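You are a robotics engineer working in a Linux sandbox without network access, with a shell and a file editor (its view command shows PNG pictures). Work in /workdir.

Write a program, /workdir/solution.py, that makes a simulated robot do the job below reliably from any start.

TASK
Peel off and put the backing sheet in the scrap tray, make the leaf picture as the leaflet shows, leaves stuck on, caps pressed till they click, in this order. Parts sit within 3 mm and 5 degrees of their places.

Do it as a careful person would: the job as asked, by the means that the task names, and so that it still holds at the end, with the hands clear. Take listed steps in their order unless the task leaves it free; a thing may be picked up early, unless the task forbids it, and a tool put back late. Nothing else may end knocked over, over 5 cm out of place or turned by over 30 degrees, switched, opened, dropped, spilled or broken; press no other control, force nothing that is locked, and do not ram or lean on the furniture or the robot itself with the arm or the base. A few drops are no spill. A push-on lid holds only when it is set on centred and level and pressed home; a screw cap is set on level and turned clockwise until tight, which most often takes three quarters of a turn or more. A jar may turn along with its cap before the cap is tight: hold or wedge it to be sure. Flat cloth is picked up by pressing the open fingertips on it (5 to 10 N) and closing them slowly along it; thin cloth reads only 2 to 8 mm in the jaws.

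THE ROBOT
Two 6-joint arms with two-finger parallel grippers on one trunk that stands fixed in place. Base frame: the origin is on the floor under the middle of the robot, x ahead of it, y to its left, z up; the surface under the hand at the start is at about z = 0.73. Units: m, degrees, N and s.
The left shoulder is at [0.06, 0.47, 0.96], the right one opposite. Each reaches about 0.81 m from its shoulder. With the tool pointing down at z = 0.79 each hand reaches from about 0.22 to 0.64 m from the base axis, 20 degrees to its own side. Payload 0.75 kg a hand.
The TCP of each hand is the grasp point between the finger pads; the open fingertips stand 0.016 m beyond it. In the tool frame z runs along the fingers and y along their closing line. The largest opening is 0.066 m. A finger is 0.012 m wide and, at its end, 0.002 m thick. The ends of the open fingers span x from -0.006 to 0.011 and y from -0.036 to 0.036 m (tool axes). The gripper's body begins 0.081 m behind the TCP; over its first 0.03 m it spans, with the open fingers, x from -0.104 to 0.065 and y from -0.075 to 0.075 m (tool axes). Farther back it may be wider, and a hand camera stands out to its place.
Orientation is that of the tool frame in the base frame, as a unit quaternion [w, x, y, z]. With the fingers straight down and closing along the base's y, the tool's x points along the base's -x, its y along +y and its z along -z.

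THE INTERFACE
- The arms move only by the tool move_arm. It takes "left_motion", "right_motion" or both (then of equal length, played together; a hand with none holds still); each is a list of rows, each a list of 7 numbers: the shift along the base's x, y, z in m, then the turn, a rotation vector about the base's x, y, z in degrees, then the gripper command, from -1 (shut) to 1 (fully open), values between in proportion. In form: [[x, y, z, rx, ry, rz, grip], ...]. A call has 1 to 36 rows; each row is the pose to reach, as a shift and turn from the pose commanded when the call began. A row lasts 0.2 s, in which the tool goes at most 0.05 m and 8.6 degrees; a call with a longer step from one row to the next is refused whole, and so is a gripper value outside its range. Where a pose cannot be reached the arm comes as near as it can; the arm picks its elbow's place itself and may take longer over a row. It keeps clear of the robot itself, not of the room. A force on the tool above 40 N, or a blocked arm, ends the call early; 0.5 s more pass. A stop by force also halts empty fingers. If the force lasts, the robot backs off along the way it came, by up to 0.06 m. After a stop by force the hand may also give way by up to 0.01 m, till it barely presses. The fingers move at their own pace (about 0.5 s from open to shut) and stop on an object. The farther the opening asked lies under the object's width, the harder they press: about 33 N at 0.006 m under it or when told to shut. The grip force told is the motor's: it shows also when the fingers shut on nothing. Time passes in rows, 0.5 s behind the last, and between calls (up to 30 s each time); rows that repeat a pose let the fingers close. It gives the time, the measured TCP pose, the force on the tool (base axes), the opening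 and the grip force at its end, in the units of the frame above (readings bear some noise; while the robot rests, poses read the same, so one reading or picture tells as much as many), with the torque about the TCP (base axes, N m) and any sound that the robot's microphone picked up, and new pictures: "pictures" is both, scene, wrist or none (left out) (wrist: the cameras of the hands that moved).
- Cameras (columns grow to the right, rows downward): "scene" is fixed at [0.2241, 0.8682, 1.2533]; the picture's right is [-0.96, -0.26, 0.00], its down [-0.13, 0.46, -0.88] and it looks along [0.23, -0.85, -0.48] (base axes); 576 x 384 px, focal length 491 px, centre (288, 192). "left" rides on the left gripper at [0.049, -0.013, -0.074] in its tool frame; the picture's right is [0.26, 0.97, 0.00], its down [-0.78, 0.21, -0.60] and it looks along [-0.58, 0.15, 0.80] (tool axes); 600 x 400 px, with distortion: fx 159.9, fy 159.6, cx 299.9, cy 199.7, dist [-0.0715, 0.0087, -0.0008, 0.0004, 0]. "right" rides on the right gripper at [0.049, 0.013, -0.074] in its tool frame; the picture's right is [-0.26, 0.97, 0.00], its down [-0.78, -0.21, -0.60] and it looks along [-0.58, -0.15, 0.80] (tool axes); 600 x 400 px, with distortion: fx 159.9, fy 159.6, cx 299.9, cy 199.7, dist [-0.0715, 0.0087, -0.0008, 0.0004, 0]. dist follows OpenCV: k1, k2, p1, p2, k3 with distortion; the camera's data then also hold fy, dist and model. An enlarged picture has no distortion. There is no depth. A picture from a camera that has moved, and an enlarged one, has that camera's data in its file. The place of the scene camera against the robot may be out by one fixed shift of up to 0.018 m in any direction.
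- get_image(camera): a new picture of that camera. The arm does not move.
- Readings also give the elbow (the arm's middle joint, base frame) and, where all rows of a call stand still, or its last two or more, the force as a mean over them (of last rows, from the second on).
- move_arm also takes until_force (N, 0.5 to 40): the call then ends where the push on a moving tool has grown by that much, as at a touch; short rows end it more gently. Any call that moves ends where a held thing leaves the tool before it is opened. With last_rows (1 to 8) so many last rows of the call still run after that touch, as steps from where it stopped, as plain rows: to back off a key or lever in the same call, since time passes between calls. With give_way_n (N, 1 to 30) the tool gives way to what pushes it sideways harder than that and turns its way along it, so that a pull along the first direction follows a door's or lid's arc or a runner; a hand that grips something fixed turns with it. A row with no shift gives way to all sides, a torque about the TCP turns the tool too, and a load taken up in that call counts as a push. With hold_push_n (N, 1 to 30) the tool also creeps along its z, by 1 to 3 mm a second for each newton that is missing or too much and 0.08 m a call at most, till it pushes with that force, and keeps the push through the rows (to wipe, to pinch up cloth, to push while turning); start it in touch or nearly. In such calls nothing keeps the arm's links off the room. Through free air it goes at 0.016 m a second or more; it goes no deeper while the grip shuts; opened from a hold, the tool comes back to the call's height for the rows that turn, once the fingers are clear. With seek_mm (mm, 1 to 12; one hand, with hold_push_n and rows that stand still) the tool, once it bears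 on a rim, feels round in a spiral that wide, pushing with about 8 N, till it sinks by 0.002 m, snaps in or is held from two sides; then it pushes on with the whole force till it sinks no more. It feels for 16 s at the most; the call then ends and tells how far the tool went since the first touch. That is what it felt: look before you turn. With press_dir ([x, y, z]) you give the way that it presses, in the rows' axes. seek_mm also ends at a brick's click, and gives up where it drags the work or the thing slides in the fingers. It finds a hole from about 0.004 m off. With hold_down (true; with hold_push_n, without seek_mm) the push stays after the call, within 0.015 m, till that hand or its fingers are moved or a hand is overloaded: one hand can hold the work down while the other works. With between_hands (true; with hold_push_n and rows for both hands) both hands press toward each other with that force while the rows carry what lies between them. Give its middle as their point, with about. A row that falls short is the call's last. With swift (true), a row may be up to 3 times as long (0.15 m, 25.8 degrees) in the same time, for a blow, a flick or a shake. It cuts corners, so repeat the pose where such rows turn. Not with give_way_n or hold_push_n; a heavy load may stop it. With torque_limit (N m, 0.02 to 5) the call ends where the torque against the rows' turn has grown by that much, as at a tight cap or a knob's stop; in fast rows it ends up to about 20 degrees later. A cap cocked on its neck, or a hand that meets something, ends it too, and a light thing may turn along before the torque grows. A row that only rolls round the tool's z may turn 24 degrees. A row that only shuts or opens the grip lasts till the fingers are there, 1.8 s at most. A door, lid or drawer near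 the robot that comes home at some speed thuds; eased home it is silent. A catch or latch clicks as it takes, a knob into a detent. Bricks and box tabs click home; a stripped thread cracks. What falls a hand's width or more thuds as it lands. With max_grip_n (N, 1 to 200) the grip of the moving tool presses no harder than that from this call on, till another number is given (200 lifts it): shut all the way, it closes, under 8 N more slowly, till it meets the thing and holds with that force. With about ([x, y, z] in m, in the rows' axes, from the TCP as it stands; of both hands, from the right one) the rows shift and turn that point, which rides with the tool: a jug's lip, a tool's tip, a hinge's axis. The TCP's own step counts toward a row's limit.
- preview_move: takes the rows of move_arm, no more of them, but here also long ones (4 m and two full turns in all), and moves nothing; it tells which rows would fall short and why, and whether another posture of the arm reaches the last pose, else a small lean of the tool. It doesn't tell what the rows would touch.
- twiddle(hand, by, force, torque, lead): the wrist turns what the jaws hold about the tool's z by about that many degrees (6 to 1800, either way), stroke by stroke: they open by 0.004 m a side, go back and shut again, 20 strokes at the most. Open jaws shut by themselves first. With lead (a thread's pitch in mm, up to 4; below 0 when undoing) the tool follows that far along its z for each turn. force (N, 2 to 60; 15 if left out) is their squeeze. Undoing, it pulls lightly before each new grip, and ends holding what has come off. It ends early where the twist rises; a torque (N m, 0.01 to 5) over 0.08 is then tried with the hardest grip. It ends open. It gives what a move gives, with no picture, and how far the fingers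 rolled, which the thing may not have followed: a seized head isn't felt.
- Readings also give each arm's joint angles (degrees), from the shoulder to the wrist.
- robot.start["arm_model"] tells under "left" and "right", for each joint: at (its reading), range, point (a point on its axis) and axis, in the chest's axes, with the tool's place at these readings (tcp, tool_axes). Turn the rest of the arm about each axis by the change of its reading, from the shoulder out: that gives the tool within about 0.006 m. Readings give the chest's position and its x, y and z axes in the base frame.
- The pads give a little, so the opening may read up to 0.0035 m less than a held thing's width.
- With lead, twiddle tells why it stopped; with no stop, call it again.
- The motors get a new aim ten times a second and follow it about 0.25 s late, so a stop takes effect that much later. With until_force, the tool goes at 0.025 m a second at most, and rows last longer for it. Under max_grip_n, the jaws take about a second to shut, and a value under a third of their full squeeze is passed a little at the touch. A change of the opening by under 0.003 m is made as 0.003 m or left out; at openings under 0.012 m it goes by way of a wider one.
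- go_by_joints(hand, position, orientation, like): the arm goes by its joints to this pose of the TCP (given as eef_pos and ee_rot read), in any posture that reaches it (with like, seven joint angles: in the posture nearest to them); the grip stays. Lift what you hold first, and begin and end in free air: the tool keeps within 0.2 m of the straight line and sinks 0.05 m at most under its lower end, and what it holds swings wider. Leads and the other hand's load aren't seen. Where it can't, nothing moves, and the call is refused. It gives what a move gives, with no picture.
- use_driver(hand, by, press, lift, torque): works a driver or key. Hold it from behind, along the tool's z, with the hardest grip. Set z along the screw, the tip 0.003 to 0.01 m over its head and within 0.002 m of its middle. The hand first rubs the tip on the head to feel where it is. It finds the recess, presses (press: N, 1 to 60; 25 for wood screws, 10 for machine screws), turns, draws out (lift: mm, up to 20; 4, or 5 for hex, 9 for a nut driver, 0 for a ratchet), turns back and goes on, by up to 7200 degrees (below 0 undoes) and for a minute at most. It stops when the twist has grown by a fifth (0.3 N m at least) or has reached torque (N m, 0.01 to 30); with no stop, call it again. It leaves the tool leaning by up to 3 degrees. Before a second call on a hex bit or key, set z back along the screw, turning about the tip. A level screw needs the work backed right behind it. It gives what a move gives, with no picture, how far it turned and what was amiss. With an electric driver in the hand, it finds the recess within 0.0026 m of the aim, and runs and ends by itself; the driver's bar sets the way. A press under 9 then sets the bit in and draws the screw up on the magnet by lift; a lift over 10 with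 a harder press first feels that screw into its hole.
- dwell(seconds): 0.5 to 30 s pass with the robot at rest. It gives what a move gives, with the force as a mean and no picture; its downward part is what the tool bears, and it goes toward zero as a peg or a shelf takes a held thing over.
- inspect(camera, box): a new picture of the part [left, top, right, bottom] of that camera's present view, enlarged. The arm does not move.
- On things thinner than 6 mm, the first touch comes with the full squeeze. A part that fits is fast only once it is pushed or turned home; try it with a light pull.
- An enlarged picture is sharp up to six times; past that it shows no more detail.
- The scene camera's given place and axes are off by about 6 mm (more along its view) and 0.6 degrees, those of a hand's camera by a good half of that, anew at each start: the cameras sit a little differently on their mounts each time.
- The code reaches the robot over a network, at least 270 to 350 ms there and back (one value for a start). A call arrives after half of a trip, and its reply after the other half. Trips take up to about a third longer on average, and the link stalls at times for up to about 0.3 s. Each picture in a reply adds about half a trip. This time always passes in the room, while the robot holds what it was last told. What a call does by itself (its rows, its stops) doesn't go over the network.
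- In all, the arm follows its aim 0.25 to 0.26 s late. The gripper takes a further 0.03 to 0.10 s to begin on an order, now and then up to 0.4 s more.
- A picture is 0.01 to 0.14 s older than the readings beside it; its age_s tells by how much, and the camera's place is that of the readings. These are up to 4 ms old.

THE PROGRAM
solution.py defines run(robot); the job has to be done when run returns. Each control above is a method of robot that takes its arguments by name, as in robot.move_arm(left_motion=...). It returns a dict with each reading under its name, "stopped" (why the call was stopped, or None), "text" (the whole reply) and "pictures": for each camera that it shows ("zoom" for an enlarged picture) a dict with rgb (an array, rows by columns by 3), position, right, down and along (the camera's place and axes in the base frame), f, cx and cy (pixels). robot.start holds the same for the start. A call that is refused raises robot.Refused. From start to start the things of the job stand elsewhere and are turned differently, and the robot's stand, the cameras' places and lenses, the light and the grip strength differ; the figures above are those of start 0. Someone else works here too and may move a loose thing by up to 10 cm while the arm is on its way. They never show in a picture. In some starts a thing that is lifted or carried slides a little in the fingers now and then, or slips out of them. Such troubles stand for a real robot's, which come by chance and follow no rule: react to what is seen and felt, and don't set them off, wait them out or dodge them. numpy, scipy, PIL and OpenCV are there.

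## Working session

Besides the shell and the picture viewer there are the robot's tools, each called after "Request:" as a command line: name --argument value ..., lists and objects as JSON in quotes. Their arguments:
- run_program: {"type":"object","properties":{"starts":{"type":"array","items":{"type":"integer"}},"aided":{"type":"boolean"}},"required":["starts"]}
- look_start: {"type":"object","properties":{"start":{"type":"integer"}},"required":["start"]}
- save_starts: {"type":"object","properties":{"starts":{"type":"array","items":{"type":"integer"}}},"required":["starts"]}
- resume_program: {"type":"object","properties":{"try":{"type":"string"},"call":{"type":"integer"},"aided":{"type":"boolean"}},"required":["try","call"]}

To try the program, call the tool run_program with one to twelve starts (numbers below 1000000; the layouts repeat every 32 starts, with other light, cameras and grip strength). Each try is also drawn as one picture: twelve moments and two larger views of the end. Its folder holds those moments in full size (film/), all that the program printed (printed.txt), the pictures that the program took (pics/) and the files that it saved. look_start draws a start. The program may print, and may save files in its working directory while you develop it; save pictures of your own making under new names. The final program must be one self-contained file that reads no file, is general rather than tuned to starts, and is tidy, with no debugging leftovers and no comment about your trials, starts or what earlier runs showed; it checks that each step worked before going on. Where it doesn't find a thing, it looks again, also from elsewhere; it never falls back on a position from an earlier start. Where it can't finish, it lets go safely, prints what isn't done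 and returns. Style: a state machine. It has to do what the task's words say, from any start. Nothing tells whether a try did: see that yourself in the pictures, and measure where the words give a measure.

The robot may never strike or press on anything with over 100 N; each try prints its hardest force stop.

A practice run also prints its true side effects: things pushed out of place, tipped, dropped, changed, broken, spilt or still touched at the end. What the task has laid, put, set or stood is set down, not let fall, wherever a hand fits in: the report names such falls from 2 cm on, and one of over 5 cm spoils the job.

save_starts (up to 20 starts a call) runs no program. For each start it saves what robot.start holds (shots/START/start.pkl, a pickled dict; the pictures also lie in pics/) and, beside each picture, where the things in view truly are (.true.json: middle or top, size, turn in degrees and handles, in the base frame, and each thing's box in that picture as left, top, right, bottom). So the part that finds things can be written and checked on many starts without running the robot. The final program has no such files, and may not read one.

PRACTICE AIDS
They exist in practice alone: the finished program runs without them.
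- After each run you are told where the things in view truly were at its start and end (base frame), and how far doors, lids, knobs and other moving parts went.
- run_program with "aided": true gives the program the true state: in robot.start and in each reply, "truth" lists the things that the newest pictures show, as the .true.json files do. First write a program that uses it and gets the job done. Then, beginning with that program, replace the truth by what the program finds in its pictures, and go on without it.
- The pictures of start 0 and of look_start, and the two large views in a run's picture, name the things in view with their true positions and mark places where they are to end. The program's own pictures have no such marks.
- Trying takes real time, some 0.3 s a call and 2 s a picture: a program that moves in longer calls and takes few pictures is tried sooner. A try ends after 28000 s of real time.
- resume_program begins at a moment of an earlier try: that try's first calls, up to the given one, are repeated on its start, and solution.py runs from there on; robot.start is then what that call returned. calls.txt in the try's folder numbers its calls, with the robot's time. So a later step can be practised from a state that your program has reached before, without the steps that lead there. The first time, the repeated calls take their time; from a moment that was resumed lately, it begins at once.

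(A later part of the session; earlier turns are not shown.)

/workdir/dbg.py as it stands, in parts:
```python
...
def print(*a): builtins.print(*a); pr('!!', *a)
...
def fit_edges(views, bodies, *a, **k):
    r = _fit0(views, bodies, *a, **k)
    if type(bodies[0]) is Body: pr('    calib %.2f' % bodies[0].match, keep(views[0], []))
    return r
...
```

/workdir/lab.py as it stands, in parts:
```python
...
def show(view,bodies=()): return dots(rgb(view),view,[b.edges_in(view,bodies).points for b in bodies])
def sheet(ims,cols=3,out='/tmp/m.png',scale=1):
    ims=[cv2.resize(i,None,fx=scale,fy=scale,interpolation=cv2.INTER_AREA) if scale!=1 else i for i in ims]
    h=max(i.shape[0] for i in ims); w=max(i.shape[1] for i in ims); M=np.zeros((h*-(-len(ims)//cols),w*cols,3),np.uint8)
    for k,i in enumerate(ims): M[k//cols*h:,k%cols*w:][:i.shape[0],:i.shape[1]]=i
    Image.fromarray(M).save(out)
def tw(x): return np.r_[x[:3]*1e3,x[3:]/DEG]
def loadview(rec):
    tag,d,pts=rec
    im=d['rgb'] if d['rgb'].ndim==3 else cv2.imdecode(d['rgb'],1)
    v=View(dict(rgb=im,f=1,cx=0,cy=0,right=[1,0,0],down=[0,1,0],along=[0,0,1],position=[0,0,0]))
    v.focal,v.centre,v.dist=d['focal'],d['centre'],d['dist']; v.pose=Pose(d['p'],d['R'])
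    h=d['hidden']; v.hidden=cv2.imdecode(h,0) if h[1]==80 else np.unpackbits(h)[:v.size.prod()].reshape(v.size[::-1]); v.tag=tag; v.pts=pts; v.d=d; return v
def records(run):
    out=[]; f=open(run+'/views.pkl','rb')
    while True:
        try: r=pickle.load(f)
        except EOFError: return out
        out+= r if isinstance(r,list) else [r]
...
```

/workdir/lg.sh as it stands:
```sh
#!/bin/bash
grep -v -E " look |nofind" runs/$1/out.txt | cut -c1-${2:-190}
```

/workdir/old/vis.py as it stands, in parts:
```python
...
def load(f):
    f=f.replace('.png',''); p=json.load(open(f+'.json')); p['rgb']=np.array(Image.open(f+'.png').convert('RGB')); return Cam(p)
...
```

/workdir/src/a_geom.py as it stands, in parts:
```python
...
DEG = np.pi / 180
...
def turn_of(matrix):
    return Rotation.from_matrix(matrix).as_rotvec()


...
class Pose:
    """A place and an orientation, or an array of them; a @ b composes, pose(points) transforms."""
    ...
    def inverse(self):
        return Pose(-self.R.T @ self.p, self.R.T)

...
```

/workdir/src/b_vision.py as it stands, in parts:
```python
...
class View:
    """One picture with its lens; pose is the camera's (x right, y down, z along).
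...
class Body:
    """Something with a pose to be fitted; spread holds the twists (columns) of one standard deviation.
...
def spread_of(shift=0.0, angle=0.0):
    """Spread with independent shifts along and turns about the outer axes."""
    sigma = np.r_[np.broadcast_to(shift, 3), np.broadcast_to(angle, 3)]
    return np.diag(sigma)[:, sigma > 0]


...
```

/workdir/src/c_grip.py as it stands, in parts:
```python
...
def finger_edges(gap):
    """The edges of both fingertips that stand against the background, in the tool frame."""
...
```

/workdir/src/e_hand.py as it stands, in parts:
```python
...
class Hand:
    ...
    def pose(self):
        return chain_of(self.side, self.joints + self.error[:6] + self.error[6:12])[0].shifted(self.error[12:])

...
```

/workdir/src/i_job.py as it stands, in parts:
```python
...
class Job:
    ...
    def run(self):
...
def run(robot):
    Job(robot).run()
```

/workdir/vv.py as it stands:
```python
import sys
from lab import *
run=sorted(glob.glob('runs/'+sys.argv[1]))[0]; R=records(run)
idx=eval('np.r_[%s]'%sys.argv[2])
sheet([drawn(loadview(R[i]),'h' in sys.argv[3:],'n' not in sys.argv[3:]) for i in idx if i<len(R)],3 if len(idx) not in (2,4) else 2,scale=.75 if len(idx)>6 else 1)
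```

Request:
run_program --starts '[4,28,25,29,6,15]' --aided true

```text
start 4: the program ran to its end; ended at 649 s after 435 calls; force stops 0; side effects: none; picture: runs/040_start4/film.png
truly, at the start (base frame, m): backing sheet middle [0.51, 0.072, 0.761], turned -90.0 degrees; scrap tray top [0.51, -0.173, 0.743], turned -90.0 degrees; inked leaf middle [0.34, 0.117, 0.75], turned -102.0 degrees; inked leaf middle [0.34, 0.207, 0.75], turned -75.0 degrees; inked leaf middle [0.34, -0.063, 0.75], turned -82.0 degrees; inked leaf middle [0.34, 0.027, 0.75], turned -110.0 degrees; window frame middle [0.51, 0.322, 0.743], turned -88.0 degrees; corner cap middle [0.368, 0.451, 0.736], turned 170.0 degrees; corner cap middle [0.261, 0.036, 0.736], turned -138.0 degrees; corner cap middle [0.29, -0.169, 0.745], turned -153.0 degrees; corner cap middle [0.263, -0.034, 0.737], turned 96.0 degrees; picture work board middle [0.45, 0.072, 0.738], turned -90.0 degrees; scrap tray middle [0.51, -0.173, 0.749], turned -90.0 degrees; foil panel middle [0.51, 0.072, 0.751], turned -90.0 degrees
truly, at the end (base frame, m): backing sheet middle [0.507, -0.174, 0.758], turned -90.0 degrees; scrap tray top [0.51, -0.173, 0.743], turned -90.0 degrees; inked leaf middle [0.518, 0.14, 0.749], turned -65.0 degrees; inked leaf middle [0.518, 0.058, 0.749], turned -115.0 degrees; inked leaf middle [0.436, 0.14, 0.749], turned -50.0 degrees; inked leaf middle [0.436, 0.059, 0.749], turned -125.0 degrees; window frame middle [0.478, 0.099, 0.75], turned -90.0 degrees; corner cap middle [0.261, 0.036, 0.736], turned -138.0 degrees; corner cap middle [0.29, -0.169, 0.745], turned -153.0 degrees; corner cap middle [0.372, -0.16, 0.745], turned -68.0 degrees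; picture work board middle [0.45, 0.072, 0.738], turned -90.0 degrees; foil panel middle [0.477, 0.099, 0.751], turned -90.0 degrees; leaf pane middle [0.446, 0.558, 0.739], turned 0.0 degrees; scrap tray middle [0.51, -0.173, 0.749], turned -90.0 degrees
Setback: the fingers missed the green leaf
Setback: the left arm was stopped: stopped in row 4 (left hand): the held thing left the tool; the commanded pose is now the measured one

start 28: the program ran to its end; ended at 1112 s after 812 calls; force stops 0; side effects: none; picture: runs/040_start28/film.png
truly, at the start (base frame, m): backing sheet middle [0.46, -0.028, 0.761], turned -90.0 degrees; scrap tray top [0.46, -0.273, 0.743], turned -90.0 degrees; inked leaf middle [0.29, 0.017, 0.75], turned -102.0 degrees; inked leaf middle [0.29, 0.107, 0.75], turned -75.0 degrees; inked leaf middle [0.29, -0.163, 0.75], turned -82.0 degrees; inked leaf middle [0.29, -0.073, 0.75], turned -110.0 degrees; window frame middle [0.46, 0.222, 0.743], turned -88.0 degrees; corner cap middle [0.275, 0.188, 0.745], turned -144.0 degrees; corner cap middle [0.229, 0.309, 0.745], turned -47.0 degrees; corner cap middle [0.248, -0.301, 0.745], turned -91.0 degrees; corner cap middle [0.206, -0.113, 0.736], turned -60.0 degrees; picture work board middle [0.4, -0.028, 0.738], turned -90.0 degrees; foil panel middle [0.46, -0.028, 0.751], turned -90.0 degrees; scrap tray middle [0.46, -0.273, 0.749], turned -90.0 degrees; leaf pane middle [0.396, 0.458, 0.739], turned 0.0 degrees
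truly, at the end (base frame, m): backing sheet middle [0.459, -0.277, 0.758], turned -90.0 degrees; scrap tray top [0.46, -0.273, 0.743], turned -90.0 degrees; inked leaf middle [0.501, 0.012, 0.749], turned -65.0 degrees; inked leaf middle [0.501, -0.069, 0.749], turned -114.0 degrees; inked leaf middle [0.418, 0.013, 0.749], turned -50.0 degrees; inked leaf middle [0.419, -0.068, 0.749], turned -124.0 degrees; window frame middle [0.459, -0.028, 0.75], turned -90.0 degrees; corner cap middle [0.376, 0.055, 0.76], turned -158.0 degrees; corner cap middle [0.542, 0.056, 0.76], turned 29.0 degrees; corner cap middle [0.377, -0.111, 0.76], turned -94.0 degrees; corner cap middle [0.543, -0.11, 0.76], turned -152.0 degrees; leaf pane middle [0.396, 0.458, 0.739], turned 0.0 degrees; leaf pane middle [0.394, 0.542, 0.739], turned -94.0 degrees; scrap tray middle [0.46, -0.273, 0.749], turned -90.0 degrees; leaf pane middle [0.502, 0.446, 0.739], turned 144.0 degrees; leaf pane middle [0.495, 0.524, 0.739], turned 38.0 degrees
Setback: the right hand doesn't get where it should
Setback: the right hand doesn't get where it should
The leaf picture is finished.

start 25: the program ran to its end; ended at 1108 s after 799 calls; force stops 0; side effects: none; picture: runs/040_start25/film.png
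truly, at the start (base frame, m): backing sheet middle [0.56, -0.078, 0.761], turned -90.0 degrees; scrap tray top [0.56, -0.323, 0.743], turned -90.0 degrees; inked leaf middle [0.39, -0.033, 0.75], turned -102.0 degrees; inked leaf middle [0.39, 0.057, 0.75], turned -75.0 degrees; inked leaf middle [0.39, -0.213, 0.75], turned -82.0 degrees; inked leaf middle [0.39, -0.123, 0.75], turned -110.0 degrees; window frame middle [0.56, 0.172, 0.743], turned -88.0 degrees; corner cap middle [0.36, 0.154, 0.745], turned -3.0 degrees; corner cap middle [0.414, 0.183, 0.745], turned 13.0 degrees; corner cap middle [0.354, -0.422, 0.745], turned 17.0 degrees; corner cap middle [0.428, -0.408, 0.745], turned -2.0 degrees; picture work board middle [0.5, -0.078, 0.738], turned -90.0 degrees; foil panel middle [0.56, -0.078, 0.751], turned -90.0 degrees; scrap tray middle [0.56, -0.323, 0.749], turned -90.0 degrees
truly, at the end (base frame, m): backing sheet middle [0.557, -0.324, 0.758], turned -90.0 degrees; scrap tray top [0.56, -0.323, 0.743], turned -90.0 degrees; inked leaf middle [0.599, -0.036, 0.749], turned -65.0 degrees; inked leaf middle [0.6, -0.118, 0.749], turned -114.0 degrees; inked leaf middle [0.518, -0.036, 0.749], turned -50.0 degrees; inked leaf middle [0.518, -0.117, 0.749], turned -125.0 degrees; window frame middle [0.559, -0.077, 0.75], turned -90.0 degrees; corner cap middle [0.475, 0.006, 0.76], turned -3.0 degrees; corner cap middle [0.641, 0.007, 0.76], turned -86.0 degrees; corner cap middle [0.476, -0.16, 0.76], turned 48.0 degrees; corner cap middle [0.642, -0.159, 0.76], turned 115.0 degrees; leaf pane middle [0.494, 0.492, 0.739], turned -94.0 degrees; leaf pane middle [0.496, 0.408, 0.739], turned 0.0 degrees; scrap tray middle [0.56, -0.323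, 0.749], turned -90.0 degrees; leaf pane middle [0.595, 0.474, 0.739], turned 38.0 degrees; leaf pane middle [0.602, 0.396, 0.739], turned 144.0 degrees
Setback: the cap isn't where it was
The leaf picture is finished.

start 29: the program ran to its end; ended at 355 s after 194 calls; force stops 0; side effects: none; picture: runs/040_start29/film.png
truly, at the start (base frame, m): backing sheet middle [0.46, -0.028, 0.761], turned -90.0 degrees; scrap tray top [0.46, -0.273, 0.743], turned -90.0 degrees; inked leaf middle [0.29, 0.017, 0.75], turned -102.0 degrees; inked leaf middle [0.29, 0.107, 0.75], turned -75.0 degrees; inked leaf middle [0.29, -0.163, 0.75], turned -82.0 degrees; inked leaf middle [0.29, -0.073, 0.75], turned -110.0 degrees; window frame middle [0.46, 0.222, 0.743], turned -88.0 degrees; corner cap middle [0.216, 0.108, 0.739], turned 63.0 degrees; corner cap middle [0.258, 0.312, 0.745], turned -150.0 degrees; corner cap middle [0.217, -0.178, 0.736], turned -45.0 degrees; corner cap middle [0.317, -0.305, 0.745], turned 83.0 degrees; scrap tray middle [0.46, -0.273, 0.749], turned -90.0 degrees; picture work board middle [0.4, -0.028, 0.738], turned -90.0 degrees; foil panel middle [0.46, -0.028, 0.751], turned -90.0 degrees; leaf picture leaflet middle [0.747, -0.068, 0.863], turned -80.0 degrees; leaf pane middle [0.396, 0.458, 0.739], turned 0.0 degrees
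truly, at the end (base frame, m): backing sheet middle [0.46, -0.028, 0.761], turned -90.0 degrees; scrap tray top [0.46, -0.273, 0.743], turned -90.0 degrees; inked leaf middle [0.29, 0.017, 0.75], turned -102.0 degrees; inked leaf middle [0.29, 0.107, 0.75], turned -75.0 degrees; inked leaf middle [0.29, -0.163, 0.75], turned -82.0 degrees; inked leaf middle [0.29, -0.073, 0.75], turned -110.0 degrees; window frame middle [0.46, 0.222, 0.743], turned -88.0 degrees; corner cap middle [0.216, 0.108, 0.739], turned 63.0 degrees; corner cap middle [0.258, 0.312, 0.745], turned -150.0 degrees; corner cap middle [0.217, -0.178, 0.736], turned -45.0 degrees; corner cap middle [0.317, -0.305, 0.745], turned 83.0 degrees; leaf pane middle [0.396, 0.458, 0.739], turned 0.0 degrees; leaf pane middle [0.394, 0.542, 0.739], turned -94.0 degrees; leaf pane middle [0.502, 0.446, 0.739], turned 144.0 degrees; leaf pane middle [0.495, 0.524, 0.739], turned 38.0 degrees; scrap tray middle [0.46, -0.273, 0.749], turned -90.0 degrees
Setback: the right camera doesn't make out the fingertips
Setback: the right camera doesn't make out the fingertips
Setback: the right camera doesn't make out the fingertips
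Setback: the right camera doesn't make out the fingertips
Setback: the right camera doesn't make out the fingertips
Setback: the right camera doesn't make out the fingertips
Setback: the right camera doesn't make out the fingertips
Setback: the right camera doesn't make out the fingertips
Setback: the right camera doesn't make out the fingertips
Setback: the right camera doesn't make out the fingertips
Setback: the right camera doesn't make out the fingertips
Setback: the right camera doesn't make out the fingertips
Not done: backing sheet, red leaf, green leaf, orange leaf, purple leaf, frame, cap, cap, cap, cap.

start 6: the program ran to its end; ended at 1049 s after 777 calls; force stops 0; side effects: none; picture: runs/040_start6/film.png
truly, at the start (base frame, m): backing sheet middle [0.51, 0.022, 0.761], turned -90.0 degrees; scrap tray top [0.51, -0.223, 0.743], turned -90.0 degrees; inked leaf middle [0.34, 0.067, 0.75], turned -102.0 degrees; inked leaf middle [0.34, 0.157, 0.75], turned -75.0 degrees; inked leaf middle [0.34, -0.113, 0.75], turned -82.0 degrees; inked leaf middle [0.34, -0.023, 0.75], turned -110.0 degrees; window frame middle [0.51, 0.272, 0.743], turned -88.0 degrees; corner cap middle [0.334, 0.213, 0.745], turned -77.0 degrees; corner cap middle [0.261, 0.114, 0.737], turned 83.0 degrees; corner cap middle [0.262, -0.044, 0.736], turned 180.0 degrees; corner cap middle [0.287, -0.221, 0.745], turned 76.0 degrees; picture work board middle [0.45, 0.022, 0.738], turned -90.0 degrees; foil panel middle [0.51, 0.022, 0.751], turned -90.0 degrees; scrap tray middle [0.51, -0.223, 0.749], turned -90.0 degrees
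truly, at the end (base frame, m): backing sheet middle [0.509, -0.224, 0.758], turned -90.0 degrees; scrap tray top [0.51, -0.223, 0.743], turned -90.0 degrees; inked leaf middle [0.551, 0.064, 0.749], turned -65.0 degrees; inked leaf middle [0.551, -0.018, 0.749], turned -116.0 degrees; inked leaf middle [0.469, 0.064, 0.749], turned -51.0 degrees; inked leaf middle [0.469, -0.017, 0.749], turned -125.0 degrees; window frame middle [0.511, 0.022, 0.75], turned -90.0 degrees; corner cap middle [0.428, 0.106, 0.76], turned -74.0 degrees; corner cap middle [0.594, 0.106, 0.76], turned 50.0 degrees; corner cap middle [0.427, -0.06, 0.76], turned 143.0 degrees; corner cap middle [0.593, -0.06, 0.76], turned -128.0 degrees; leaf pane middle [0.446, 0.508, 0.739], turned 0.0 degrees; leaf pane middle [0.443, 0.592, 0.739], turned -94.0 degrees; leaf pane middle [0.551, 0.497, 0.739], turned 144.0 degrees; leaf pane middle [0.545, 0.574, 0.739], turned 38.0 degrees; scrap tray middle [0.51, -0.223, 0.749], turned -90.0 degrees
Setback: the green leaf lies off its place
Setback: the cap isn't where it was
The leaf picture is finished.

start 15: the program ran to its end; ended at 1099 s after 853 calls; force stops 0; side effects: backing sheet was let fall 2 cm into its place; picture: runs/040_start15/film.png
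truly, at the start (base frame, m): backing sheet middle [0.61, 0.122, 0.761], turned -90.0 degrees; scrap tray top [0.61, -0.123, 0.743], turned -90.0 degrees; inked leaf middle [0.44, 0.167, 0.75], turned -102.0 degrees; inked leaf middle [0.44, 0.257, 0.75], turned -75.0 degrees; inked leaf middle [0.44, -0.013, 0.75], turned -82.0 degrees; inked leaf middle [0.44, 0.077, 0.75], turned -110.0 degrees; window frame middle [0.61, 0.372, 0.743], turned -88.0 degrees; corner cap middle [0.363, 0.181, 0.736], turned -44.0 degrees; corner cap middle [0.366, 0.145, 0.736], turned -150.0 degrees; corner cap middle [0.377, -0.023, 0.745], turned 126.0 degrees; corner cap middle [0.456, -0.182, 0.745], turned 11.0 degrees; picture work board middle [0.55, 0.122, 0.738], turned -90.0 degrees; scrap tray middle [0.61, -0.123, 0.749], turned -90.0 degrees; foil panel middle [0.61, 0.122, 0.751], turned -90.0 degrees
truly, at the end (base frame, m): backing sheet middle [0.611, -0.121, 0.758], turned -90.0 degrees; scrap tray top [0.61, -0.123, 0.743], turned -90.0 degrees; inked leaf middle [0.65, 0.163, 0.749], turned -65.0 degrees; inked leaf middle [0.651, 0.081, 0.749], turned -116.0 degrees; inked leaf middle [0.569, 0.163, 0.749], turned -51.0 degrees; inked leaf middle [0.567, 0.083, 0.749], turned -125.0 degrees; window frame middle [0.61, 0.123, 0.75], turned -90.0 degrees; corner cap middle [0.526, 0.04, 0.76], turned -87.0 degrees; corner cap middle [0.527, 0.206, 0.76], turned -172.0 degrees; corner cap middle [0.692, 0.039, 0.76], turned 134.0 degrees; corner cap middle [0.693, 0.205, 0.76], turned 29.0 degrees; leaf pane middle [0.546, 0.609, 0.739], turned 0.0 degrees; leaf pane middle [0.543, 0.692, 0.739], turned -94.0 degrees; leaf pane middle [0.651, 0.597, 0.739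], turned 144.0 degrees; leaf pane middle [0.644, 0.675, 0.739], turned 38.0 degrees
The leaf picture is finished.
```

```bash
cd /workdir; ./lg.sh 040_start4 170 | grep -v -E "nudge|start \[" | tail -32; ./lg.sh 040_start29 | head -14; ./lg.sh 040_start15 170 | grep -v -E "nudge|start \[" | sed -n '/PEEL/,/LAY_LEAF/p'
```

```text
  File "solution.py", line 1601, in pick
    hand = self.reach_for(part, way)
  File "solution.py", line 2047, in f1
    pr(('' if cls is Job else '  ') + name.upper(), 'c%d' % G['calls'], 't%s' % G.get('t'), fmt(self, *a)); return f0(self, *a, **k)
                                                                                                                   ~~^^^^^^^^^^^^^^^
  File "solution.py", line 1584, in reach_for
    elif not scene.find(hand, part, scene.look(hand, part.surroundings(0.02))[1], way.start.p, 0.02, [way.start]):
                                    ~~~~~~~~~~^^^^^^^^^^^^^^^^^^^^^^^^^^^^^^^
  File "solution.py", line 2026, in _look1
    p0 = hand.pose; views = _look0(self, hand, *a); B = self.known + ([hand.held] if hand.held else [])
                            ~~~~~~^^^^^^^^^^^^^^^^
  File "solution.py", line 1189, in look
    best_of([hand, *views, *self.known], self._trials(hand, views, held))
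    ~~~~~~~^^^^^^^^^^^^^^^^^^^^^^^^^^^^^^^^^^^^^^^^^^^^^^^^^^^^^^^^^^^^^^
  File "solution.py", line 1130, in best_of
    results.append((trial(), snapshot(things)))
                    ~~~~~^^
  File "solution.py", line 1194, in <lambda>
    yield lambda: self._follow(hand, views, screens, 0)
                  ~~~~~~~~~~~~^^^^^^^^^^^^^^^^^^^^^^^^^
  File "solution.py", line 1213, in _follow
    hand.fit(views, [part for part in self.known if part not in strays], screens + strays, tries)
    ~~~~~~~~^^^^^^^^^^^^^^^^^^^^^^^^^^^^^^^^^^^^^^^^^^^^^^^^^^^^^^^^^^^^^^^^^^^^^^^^^^^^^^^^^^^^^
  File "solution.py", line 1109, in fit
    step, covariance = fit_edges(views, bodies, carrier, screens, tries)
                       ~~~~~~~~~^^^^^^^^^^^^^^^^^^^^^^^^^^^^^^^^^^^^^^^^
  File "solution.py", line 2042, in fit_edges
    if type(bodies[0]) is Body: pr('    calib %.2f' % bodies[0].match, keep(views[0], []))
            ~~~~~~^^^
IndexError: list index out of range

END t 647.6 calls 435 real 323 cpu 45
SURVEY c0 tNone 
    calib 0.65 0
    calib 0.64 1
    calib 0.64 2
    calib 0.62 3
    calib 0.64 4
!! Setback: the right camera doesn't make out the fingertips
  BACK_OFF c16 t30.2 
SURVEY c17 t32.3 
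    calib 0.64 5
    calib 0.64 6
    calib 0.64 7
    calib 0.64 8
    calib 0.64 9
PEEL c35 t52.1 
  REACH_FOR c35 t52.1 pin right cost 0.99 tilt 36>36 head 58>58 to [-123. -123.   21.] y50 l0
      before fingers 0 believed [34.5 45.3  0.   0.   0.  -0.1] hand [510.9  51.8 768.4] foil[610. 122. 751.]/0/0
      after fingers [-0.1  0.   0.2 -0.1  0.1  0.1] 0.0039 foil[610. 122. 751.]/0/0
      before fingers 0.016 believed [-0.9  0.7  0.   0.   0.   0.4] hand [475.6   6.9 769.3] foil[567.  84. 751.]/1/0
      after fingers [-2.2  2.2  0.9  0.3  0.4  0.8] 0.0161 foil[567.  84. 751.]/1/0
  SLID [-2.8  1.9  0.   0.   0.   1.3] foil[567.  84. 751.]/1/0
  REACH_FOR c65 t94.6 backing sheet right cost 1.04 tilt -0>-0 head -36>-36 to [-43. -38.   6.] y1 l0
    picked gap 0.0 [ -0.   23.8 -59.9 -47.5   0.    0. ]
    find scrap tray 0.75/124 [  -0. -245.   19.] y0 l0 0.1s
    find backing sheet 0.82/128 [   2. -243.    3.] y1 l0 0.2s
LAY_LEAF c101 t148.0 
```

```bash
cd /workdir && python vv.py '040_start29' 0:6 n
```

```text
(no output)
```

View /tmp/m.png

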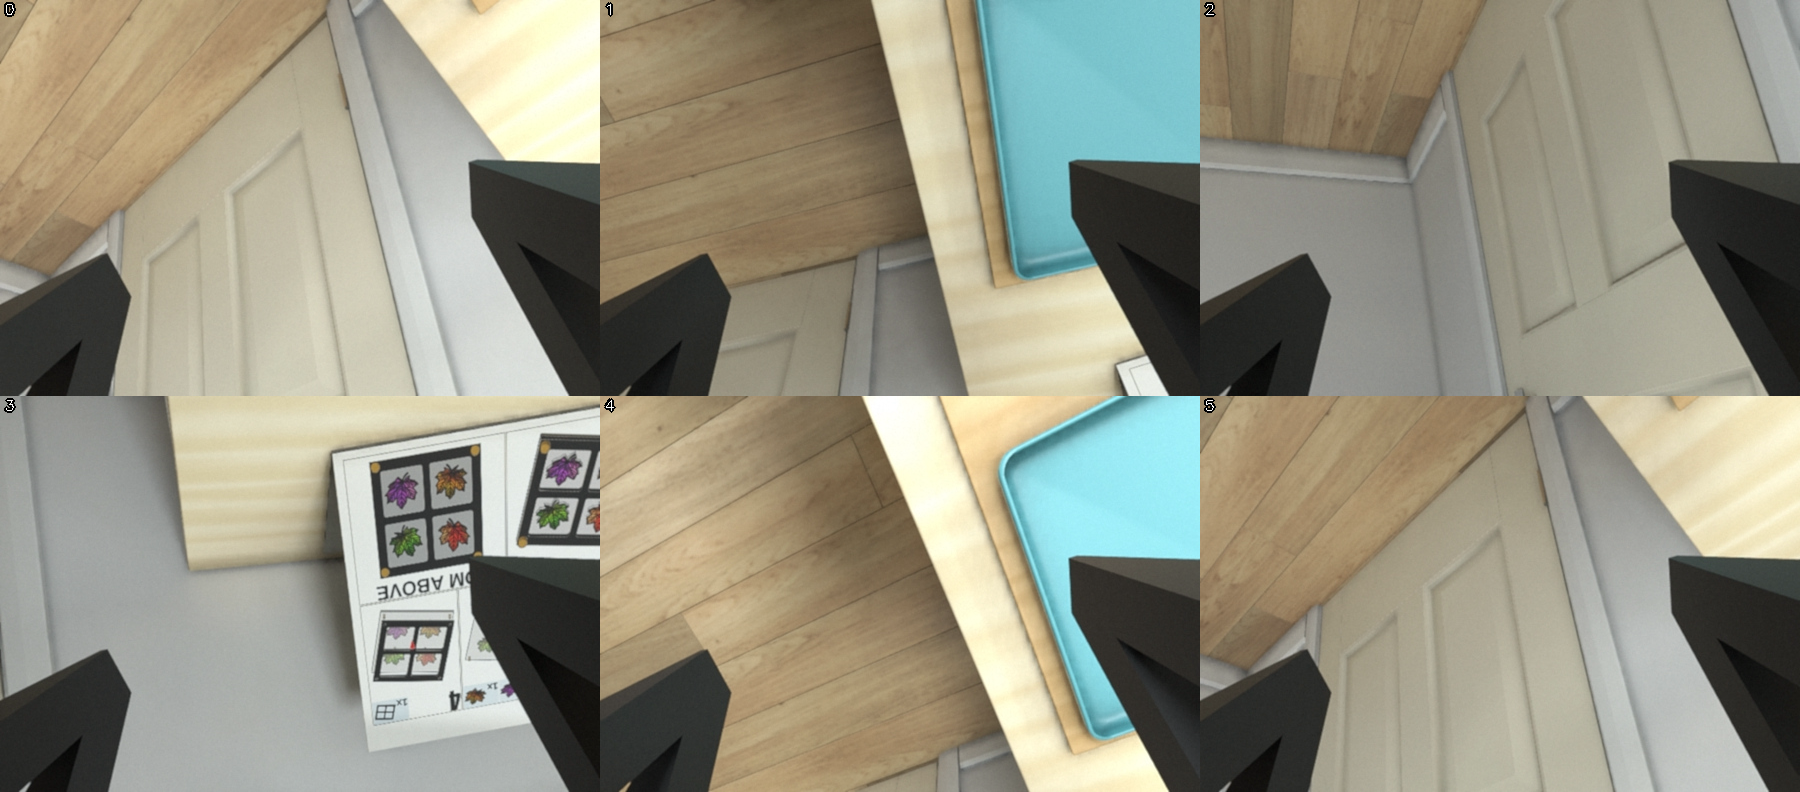

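```bash
cd /workdir && ls runs/040_start29 runs/040_start29/pics | head -30; python - <<'E'
from lab import *
import subprocess
print(subprocess.run("grep -h calib runs/03[3-9]*/out.txt runs/040*/out.txt | awk '{print $2}' | sort | uniq -c | tr '\n' ' '",shell=True,capture_output=True,text=True).stdout)
ims=[]
for r in ('040_start29','040_start28'):
    v=loadview(records('runs/'+r)[0]); f=Body(Pose(),outline=finger_edges(0.066))
    print(v.focal,v.centre,v.pose.p*1e3,turn_of(v.pose.R)/DEG)
    im=show(v,[f]); ims+=[cv2.resize(im[200:400,0:200],None,fx=3,fy=3),cv2.resize(im[120:320,400:600],None,fx=3,fy=3)]
sheet(ims,2)
E
```

```text
runs/040_start29:
calls.txt
film
film.png
out.txt
pics
printed.txt
solution.py
views.pkl

runs/040_start29/pics:
000_left.json
000_left.png
000_right.json
000_right.png
000_scene.json
000_scene.png
004_right.json
004_right.png
005_zoom.json
005_zoom.png
007_right.json
007_right.png
009_zoom.json
009_zoom.png
012_right.json
012_right.png
013_zoom.json
013_zoom.png
016_right.json
      3 0.62       3 0.63      43 0.64      14 0.65      14 0.66      17 0.67       1 0.68       1 0.76       1 0.79       1 0.80       1 0.82       4 0.84       2 0.86       1 0.87       2 0.88       2 0.91       2 0.92       1 0.93       3 0.94       1 0.95       2 0.96       2 0.97      12 0.98       2 0.99       1 True       1 type(bodies[0]) 
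[502.4 502.4] [299.4 329.6] [ 43.65  12.07 -70.98] [-25.84 -33.49 100.31]
[502.4 502.4] [299.4 329.6] [ 47.97  11.04 -73.97] [-25.53 -33.44 100.97]
```

View /tmp/m.png

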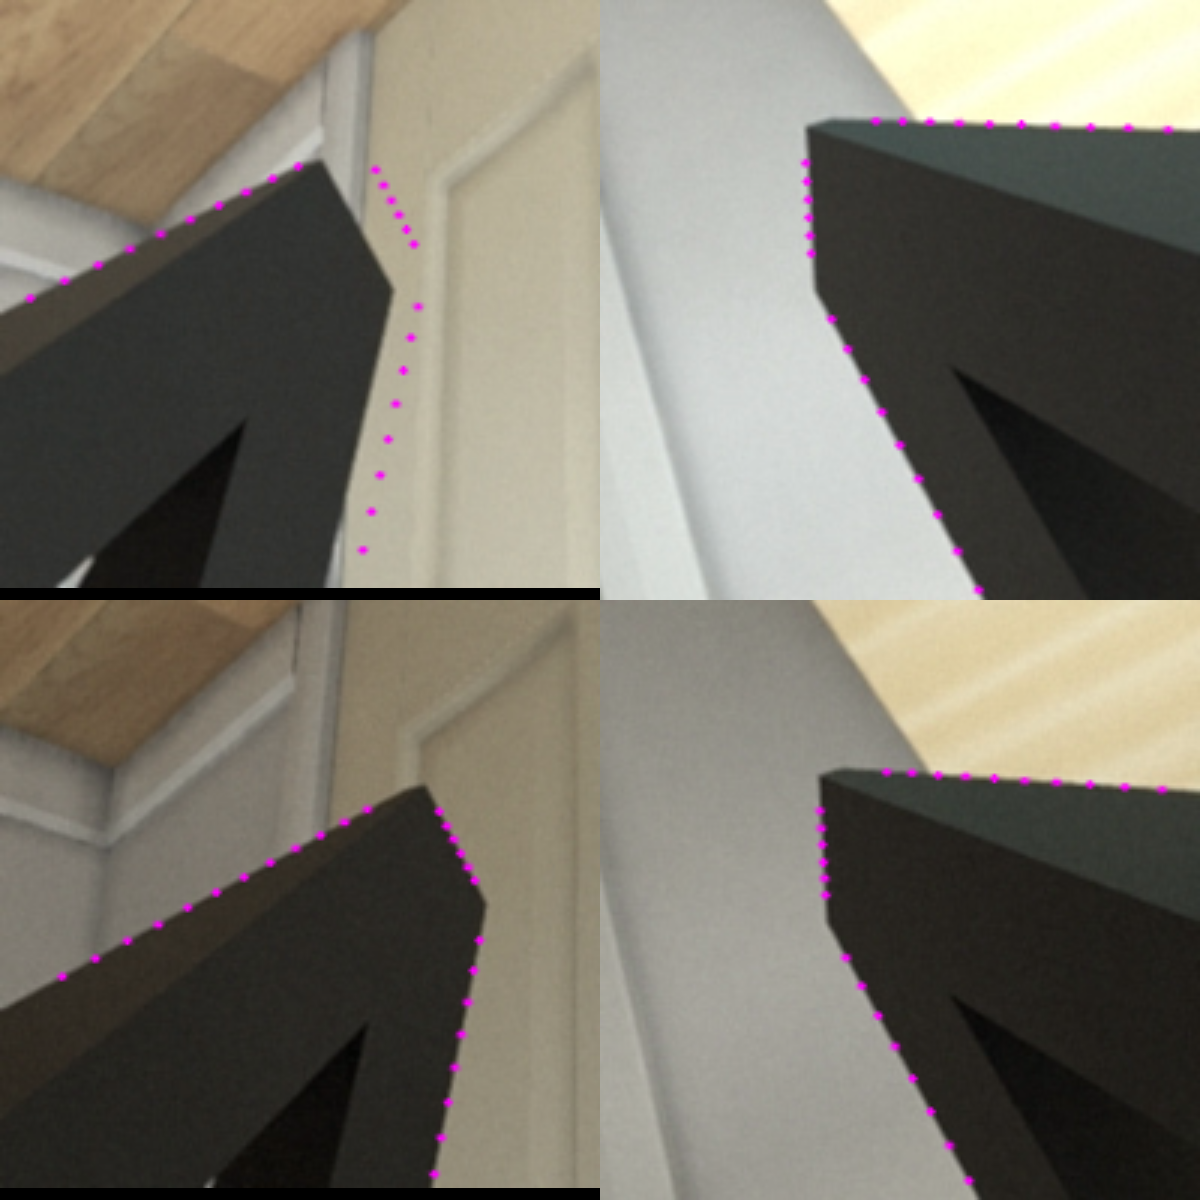

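```bash
cd /workdir && cat runs/040_start29/pics/005_zoom.json; echo; cat runs/040_start29/pics/004_right.json | head -c 900; echo; head -8 runs/040_start29/calls.txt | cut -c1-300; ls runs/*/pics -d | wc -l; du -sh runs; df -h /workdir | tail -1
```

```text
{"position": [0.3169, -0.3683, 1.0638], "right": [0.6821, 0.7228, 0.1109], "down": [0.2839, -0.4016, 0.8707], "along": [0.6739, -0.5625, -0.4791], "f": 502.4, "cx": 299.9, "cy": 330.1, "age_s": 0.039}
{"position": [0.3169, -0.3683, 1.0638], "right": [0.6821, 0.7228, 0.1109], "down": [0.284, -0.4017, 0.8707], "along": [0.6739, -0.5625, -0.4792], "f": 159.9, "cx": 299.9, "cy": 199.7, "fy": 159.6, "dist": [-0.0715, 0.0087, -0.0008, 0.0004, 0], "model": "radial", "age_s": 0.038}
1 3.2 s move_arm
2 6.5 s move_arm
3 7.5 s move_arm
4 8.0 s inspect
5 11.5 s move_arm
6 12.5 s move_arm
7 13.0 s inspect
8 17.6 s move_arm
71
3.4G	runs
/dev/vda        252G  5.4G   76G   7% /
```

```bash
cd /workdir && cat > c10.py <<'E'
from lab import *
import sys
def told(n,side):
    s=pickle.load(open('shots/%d/start.pkl'%n,'rb'))
    P=Pose(s[side+'_eef_pos'],Rotation.from_quat(np.roll(s[side+'_ee_rot'],-1)).as_matrix())
    return P.inverse()@View(s['pictures'][side]).told
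M={s:told(0,s) for s in ('left','right')}
print([tw(told(n,'right')-M['right']).round(1) for n in (4,29)])
seen=set()
for run in sorted(glob.glob('runs/03[3-9]_*')+glob.glob('runs/04*'),reverse=True):
    st=run.split('start')[1]
    try: R=records(run)
    except Exception: continue
    for rec in R:
        d=rec[1]
        if d.get('bodies')!=[] or np.abs(d['p']).max()>0.1: continue
        side='right' if d['p'][1]>0 else 'left'
        if (st,side) in seen: continue
        seen.add((st,side)); out=[]
        for sig,tries in ((0.003,16),(0.005,80),(0.007,80)):
            v=loadview(rec); v.pose=Pose(M[side].p,M[side].R)
            mount=Body(M[side],spread_of(sig,0.007)); f=Body(Pose(),outline=finger_edges(0.066)); t0=time.time()
            fit_edges([v],[f],mount,tries=tries); out.append('%.2f %s'%(f.match,tw(mount.pose-M[side]).round(1)))
        print(run[5:],side[0],' | '.join(out))
E
python c10.py
```

```text
[array([ 0.5, -0.8,  0.1, -0.1,  0.2, -0.1]), array([ 0.5,  0. ,  0.2, -0.1,  0. , -0.1])]
040_start6 r 0.99 [ 1.6 -0.8 -2.6  0.1 -0.  -0. ] | 0.99 [ 1.6 -0.8 -2.6  0.1 -0.  -0. ] | 0.99 [ 1.6 -0.9 -2.6  0.1 -0.  -0. ]
040_start6 l 0.88 [ 1.3 -0.5  5.1  0.   0.2  0.1] | 0.87 [ 1.3 -0.6  5.1 -0.   0.1  0.1] | 0.87 [ 1.3 -0.6  5.2 -0.   0.1  0.1]
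040_start4 r 0.99 [-2.2 -4.2  2.3  0.1 -0.   0.1] | 0.99 [-2.2 -4.3  2.3  0.  -0.   0.1] | 0.99 [-2.2 -4.4  2.2  0.  -0.   0.1]
040_start4 l 0.94 [-2.7 -1.4  3.3  0.1 -0.1 -0. ] | 0.94 [-2.7 -1.4  3.3  0.1 -0.1 -0. ] | 0.94 [-2.7 -1.5  3.3  0.1 -0.1 -0. ]
040_start29 r 0.68 [-4.7 -0.5  3.7  0.2 -0.1 -0.4] | 0.97 [-5.8  0.2  7.   0.1 -0.1 -0.1] | 0.97 [-5.8  0.2  7.   0.1 -0.1 -0.1]
040_start28 r 0.99 [-0.1 -1.9  0.2  0.1  0.1  0.1] | 0.98 [-0.  -1.9  0.2  0.1  0.1  0.1] | 0.98 [-0.  -1.9  0.2  0.1  0.1  0.1]
040_start28 l 0.92 [ 1.4 -1.2 -2.9 -0.1  0.   0.2] | 0.92 [ 1.4 -1.2 -2.9 -0.1  0.   0.2] | 0.92 [ 1.4 -1.2 -3.  -0.1  0.   0.2]
040_start25 r 0.98 [-0.9 -1.8  1.5 -0.2  0.   0.4] | 0.98 [-0.9 -1.8  1.5 -0.2  0.   0.4] | 0.98 [-0.9 -1.8  1.5 -0.2  0.   0.4]
040_start25 l 0.94 [ 2.3 -1.1  4.8  0.2  0.  -0.2] | 0.95 [ 2.3 -1.2  4.9  0.2 -0.  -0.2] | 0.95 [ 2.3 -1.2  4.9  0.2 -0.  -0.2]
040_start15 r 0.97 [-2.3 -0.9  1.  -0.1  0.1  0.2] | 0.98 [-2.3 -0.9  1.  -0.1  0.1  0.2] | 0.98 [-2.3 -0.9  1.  -0.1  0.1  0.2]
040_start15 l 0.91 [-1.4  0.4  0.9  0.  -0.  -0.1] | 0.91 [-1.4  0.4  0.9  0.   0.  -0.1] | 0.91 [-1.4  0.4  0.9  0.   0.  -0.1]
039_start12 r 0.99 [ 4.3  3.5 -3.3 -0.   0.  -0.1] | 0.99 [ 4.3  3.6 -3.3  0.  -0.  -0. ] | 0.99 [ 4.3  3.6 -3.3  0.  -0.  -0. ]
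039_start12 l 0.88 [-0.   1.8 -2.7 -0.1 -0.  -0.1] | 0.88 [-0.   1.8 -2.8 -0.   0.  -0. ] | 0.88 [-0.   1.8 -2.8 -0.   0.  -0. ]
039_start10 r 0.99 [-0.7  0.   3.4 -0.1 -0.   0.1] | 0.99 [-0.7  0.1  3.5 -0.1 -0.   0.1] | 0.99 [-0.7  0.1  3.5 -0.1 -0.   0.1]
039_start10 l 0.84 [-2.1 -0.7  0.1  0.1 -0.1 -0.2] | 0.84 [-2.2 -0.7  0.1  0.1 -0.  -0.2] | 0.84 [-2.2 -0.7  0.1  0.1 -0.  -0.2]
039_start1 r 0.98 [-0.2 -3.5  3.4  0.2 -0.   0. ] | 0.98 [-0.2 -3.6  3.4  0.1 -0.  -0. ] | 0.98 [-0.2 -3.6  3.4  0.1 -0.  -0. ]
039_start1 l 0.87 [-1.8  0.9  2.8 -0.  -0.1  0. ] | 0.87 [-1.8  0.9  2.8 -0.  -0.1  0. ] | 0.87 [-1.8  0.9  2.8 -0.  -0.1  0. ]
038_start23 r 0.95 [-1.7  0.7  4.2 -0.1 -0.1  0.4] | 0.95 [-1.7  0.8  4.2 -0.1 -0.1  0.4] | 0.96 [-1.7  0.8  4.2 -0.1 -0.1  0.4]
038_start23 l 0.88 [-2.4  0.4  0.4  0.3 -0.2 -0.4] | 0.88 [-2.4  0.4  0.4  0.3 -0.2 -0.4] | 0.88 [-2.4  0.4  0.4  0.3 -0.2 -0.4]
037_start3 r 0.96 [-2.1 -1.2  4.8  0.1 -0.  -0. ] | 0.97 [-2.1 -1.2  4.8  0.1 -0.1 -0. ] | 0.97 [-2.1 -1.2  4.9  0.1 -0.1 -0. ]
037_start3 l 0.93 [-5.9 -1.3  1.4  0.1 -0.2 -0.3] | 0.92 [-6.  -1.4  1.4  0.1 -0.1 -0.3] | 0.92 [-6.  -1.4  1.4  0.1 -0.1 -0.3]
037_start11 r 0.97 [-1.  -2.6 -3.2  0.2 -0.   0.1] | 0.96 [-1.  -2.6 -3.3  0.1  0.   0. ] | 0.96 [-1.  -2.7 -3.3  0.1  0.   0. ]
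037_start11 l 0.91 [ 0.5  5.1  4.6  0.1 -0.  -0.5] | 0.91 [ 0.6  5.2  4.7  0.2 -0.  -0.4] | 0.91 [ 0.6  5.3  4.7  0.2 -0.1 -0.4]
```

```bash
cd /workdir && python - <<'E'
from lab import *
ims=[]
for r in ('039_start10','040_start6'):
    for rec in records('runs/'+r):
        d=rec[1]
        if d.get('bodies')==[] and d['p'][1]<0:
            v=loadview(rec); f=Body(Pose(),outline=finger_edges(0.066)); im=show(v,[f]); ims+=[cv2.resize(im,None,fx=1.5,fy=1.5)]
sheet(ims,2)
E
```

```text
(no output)
```

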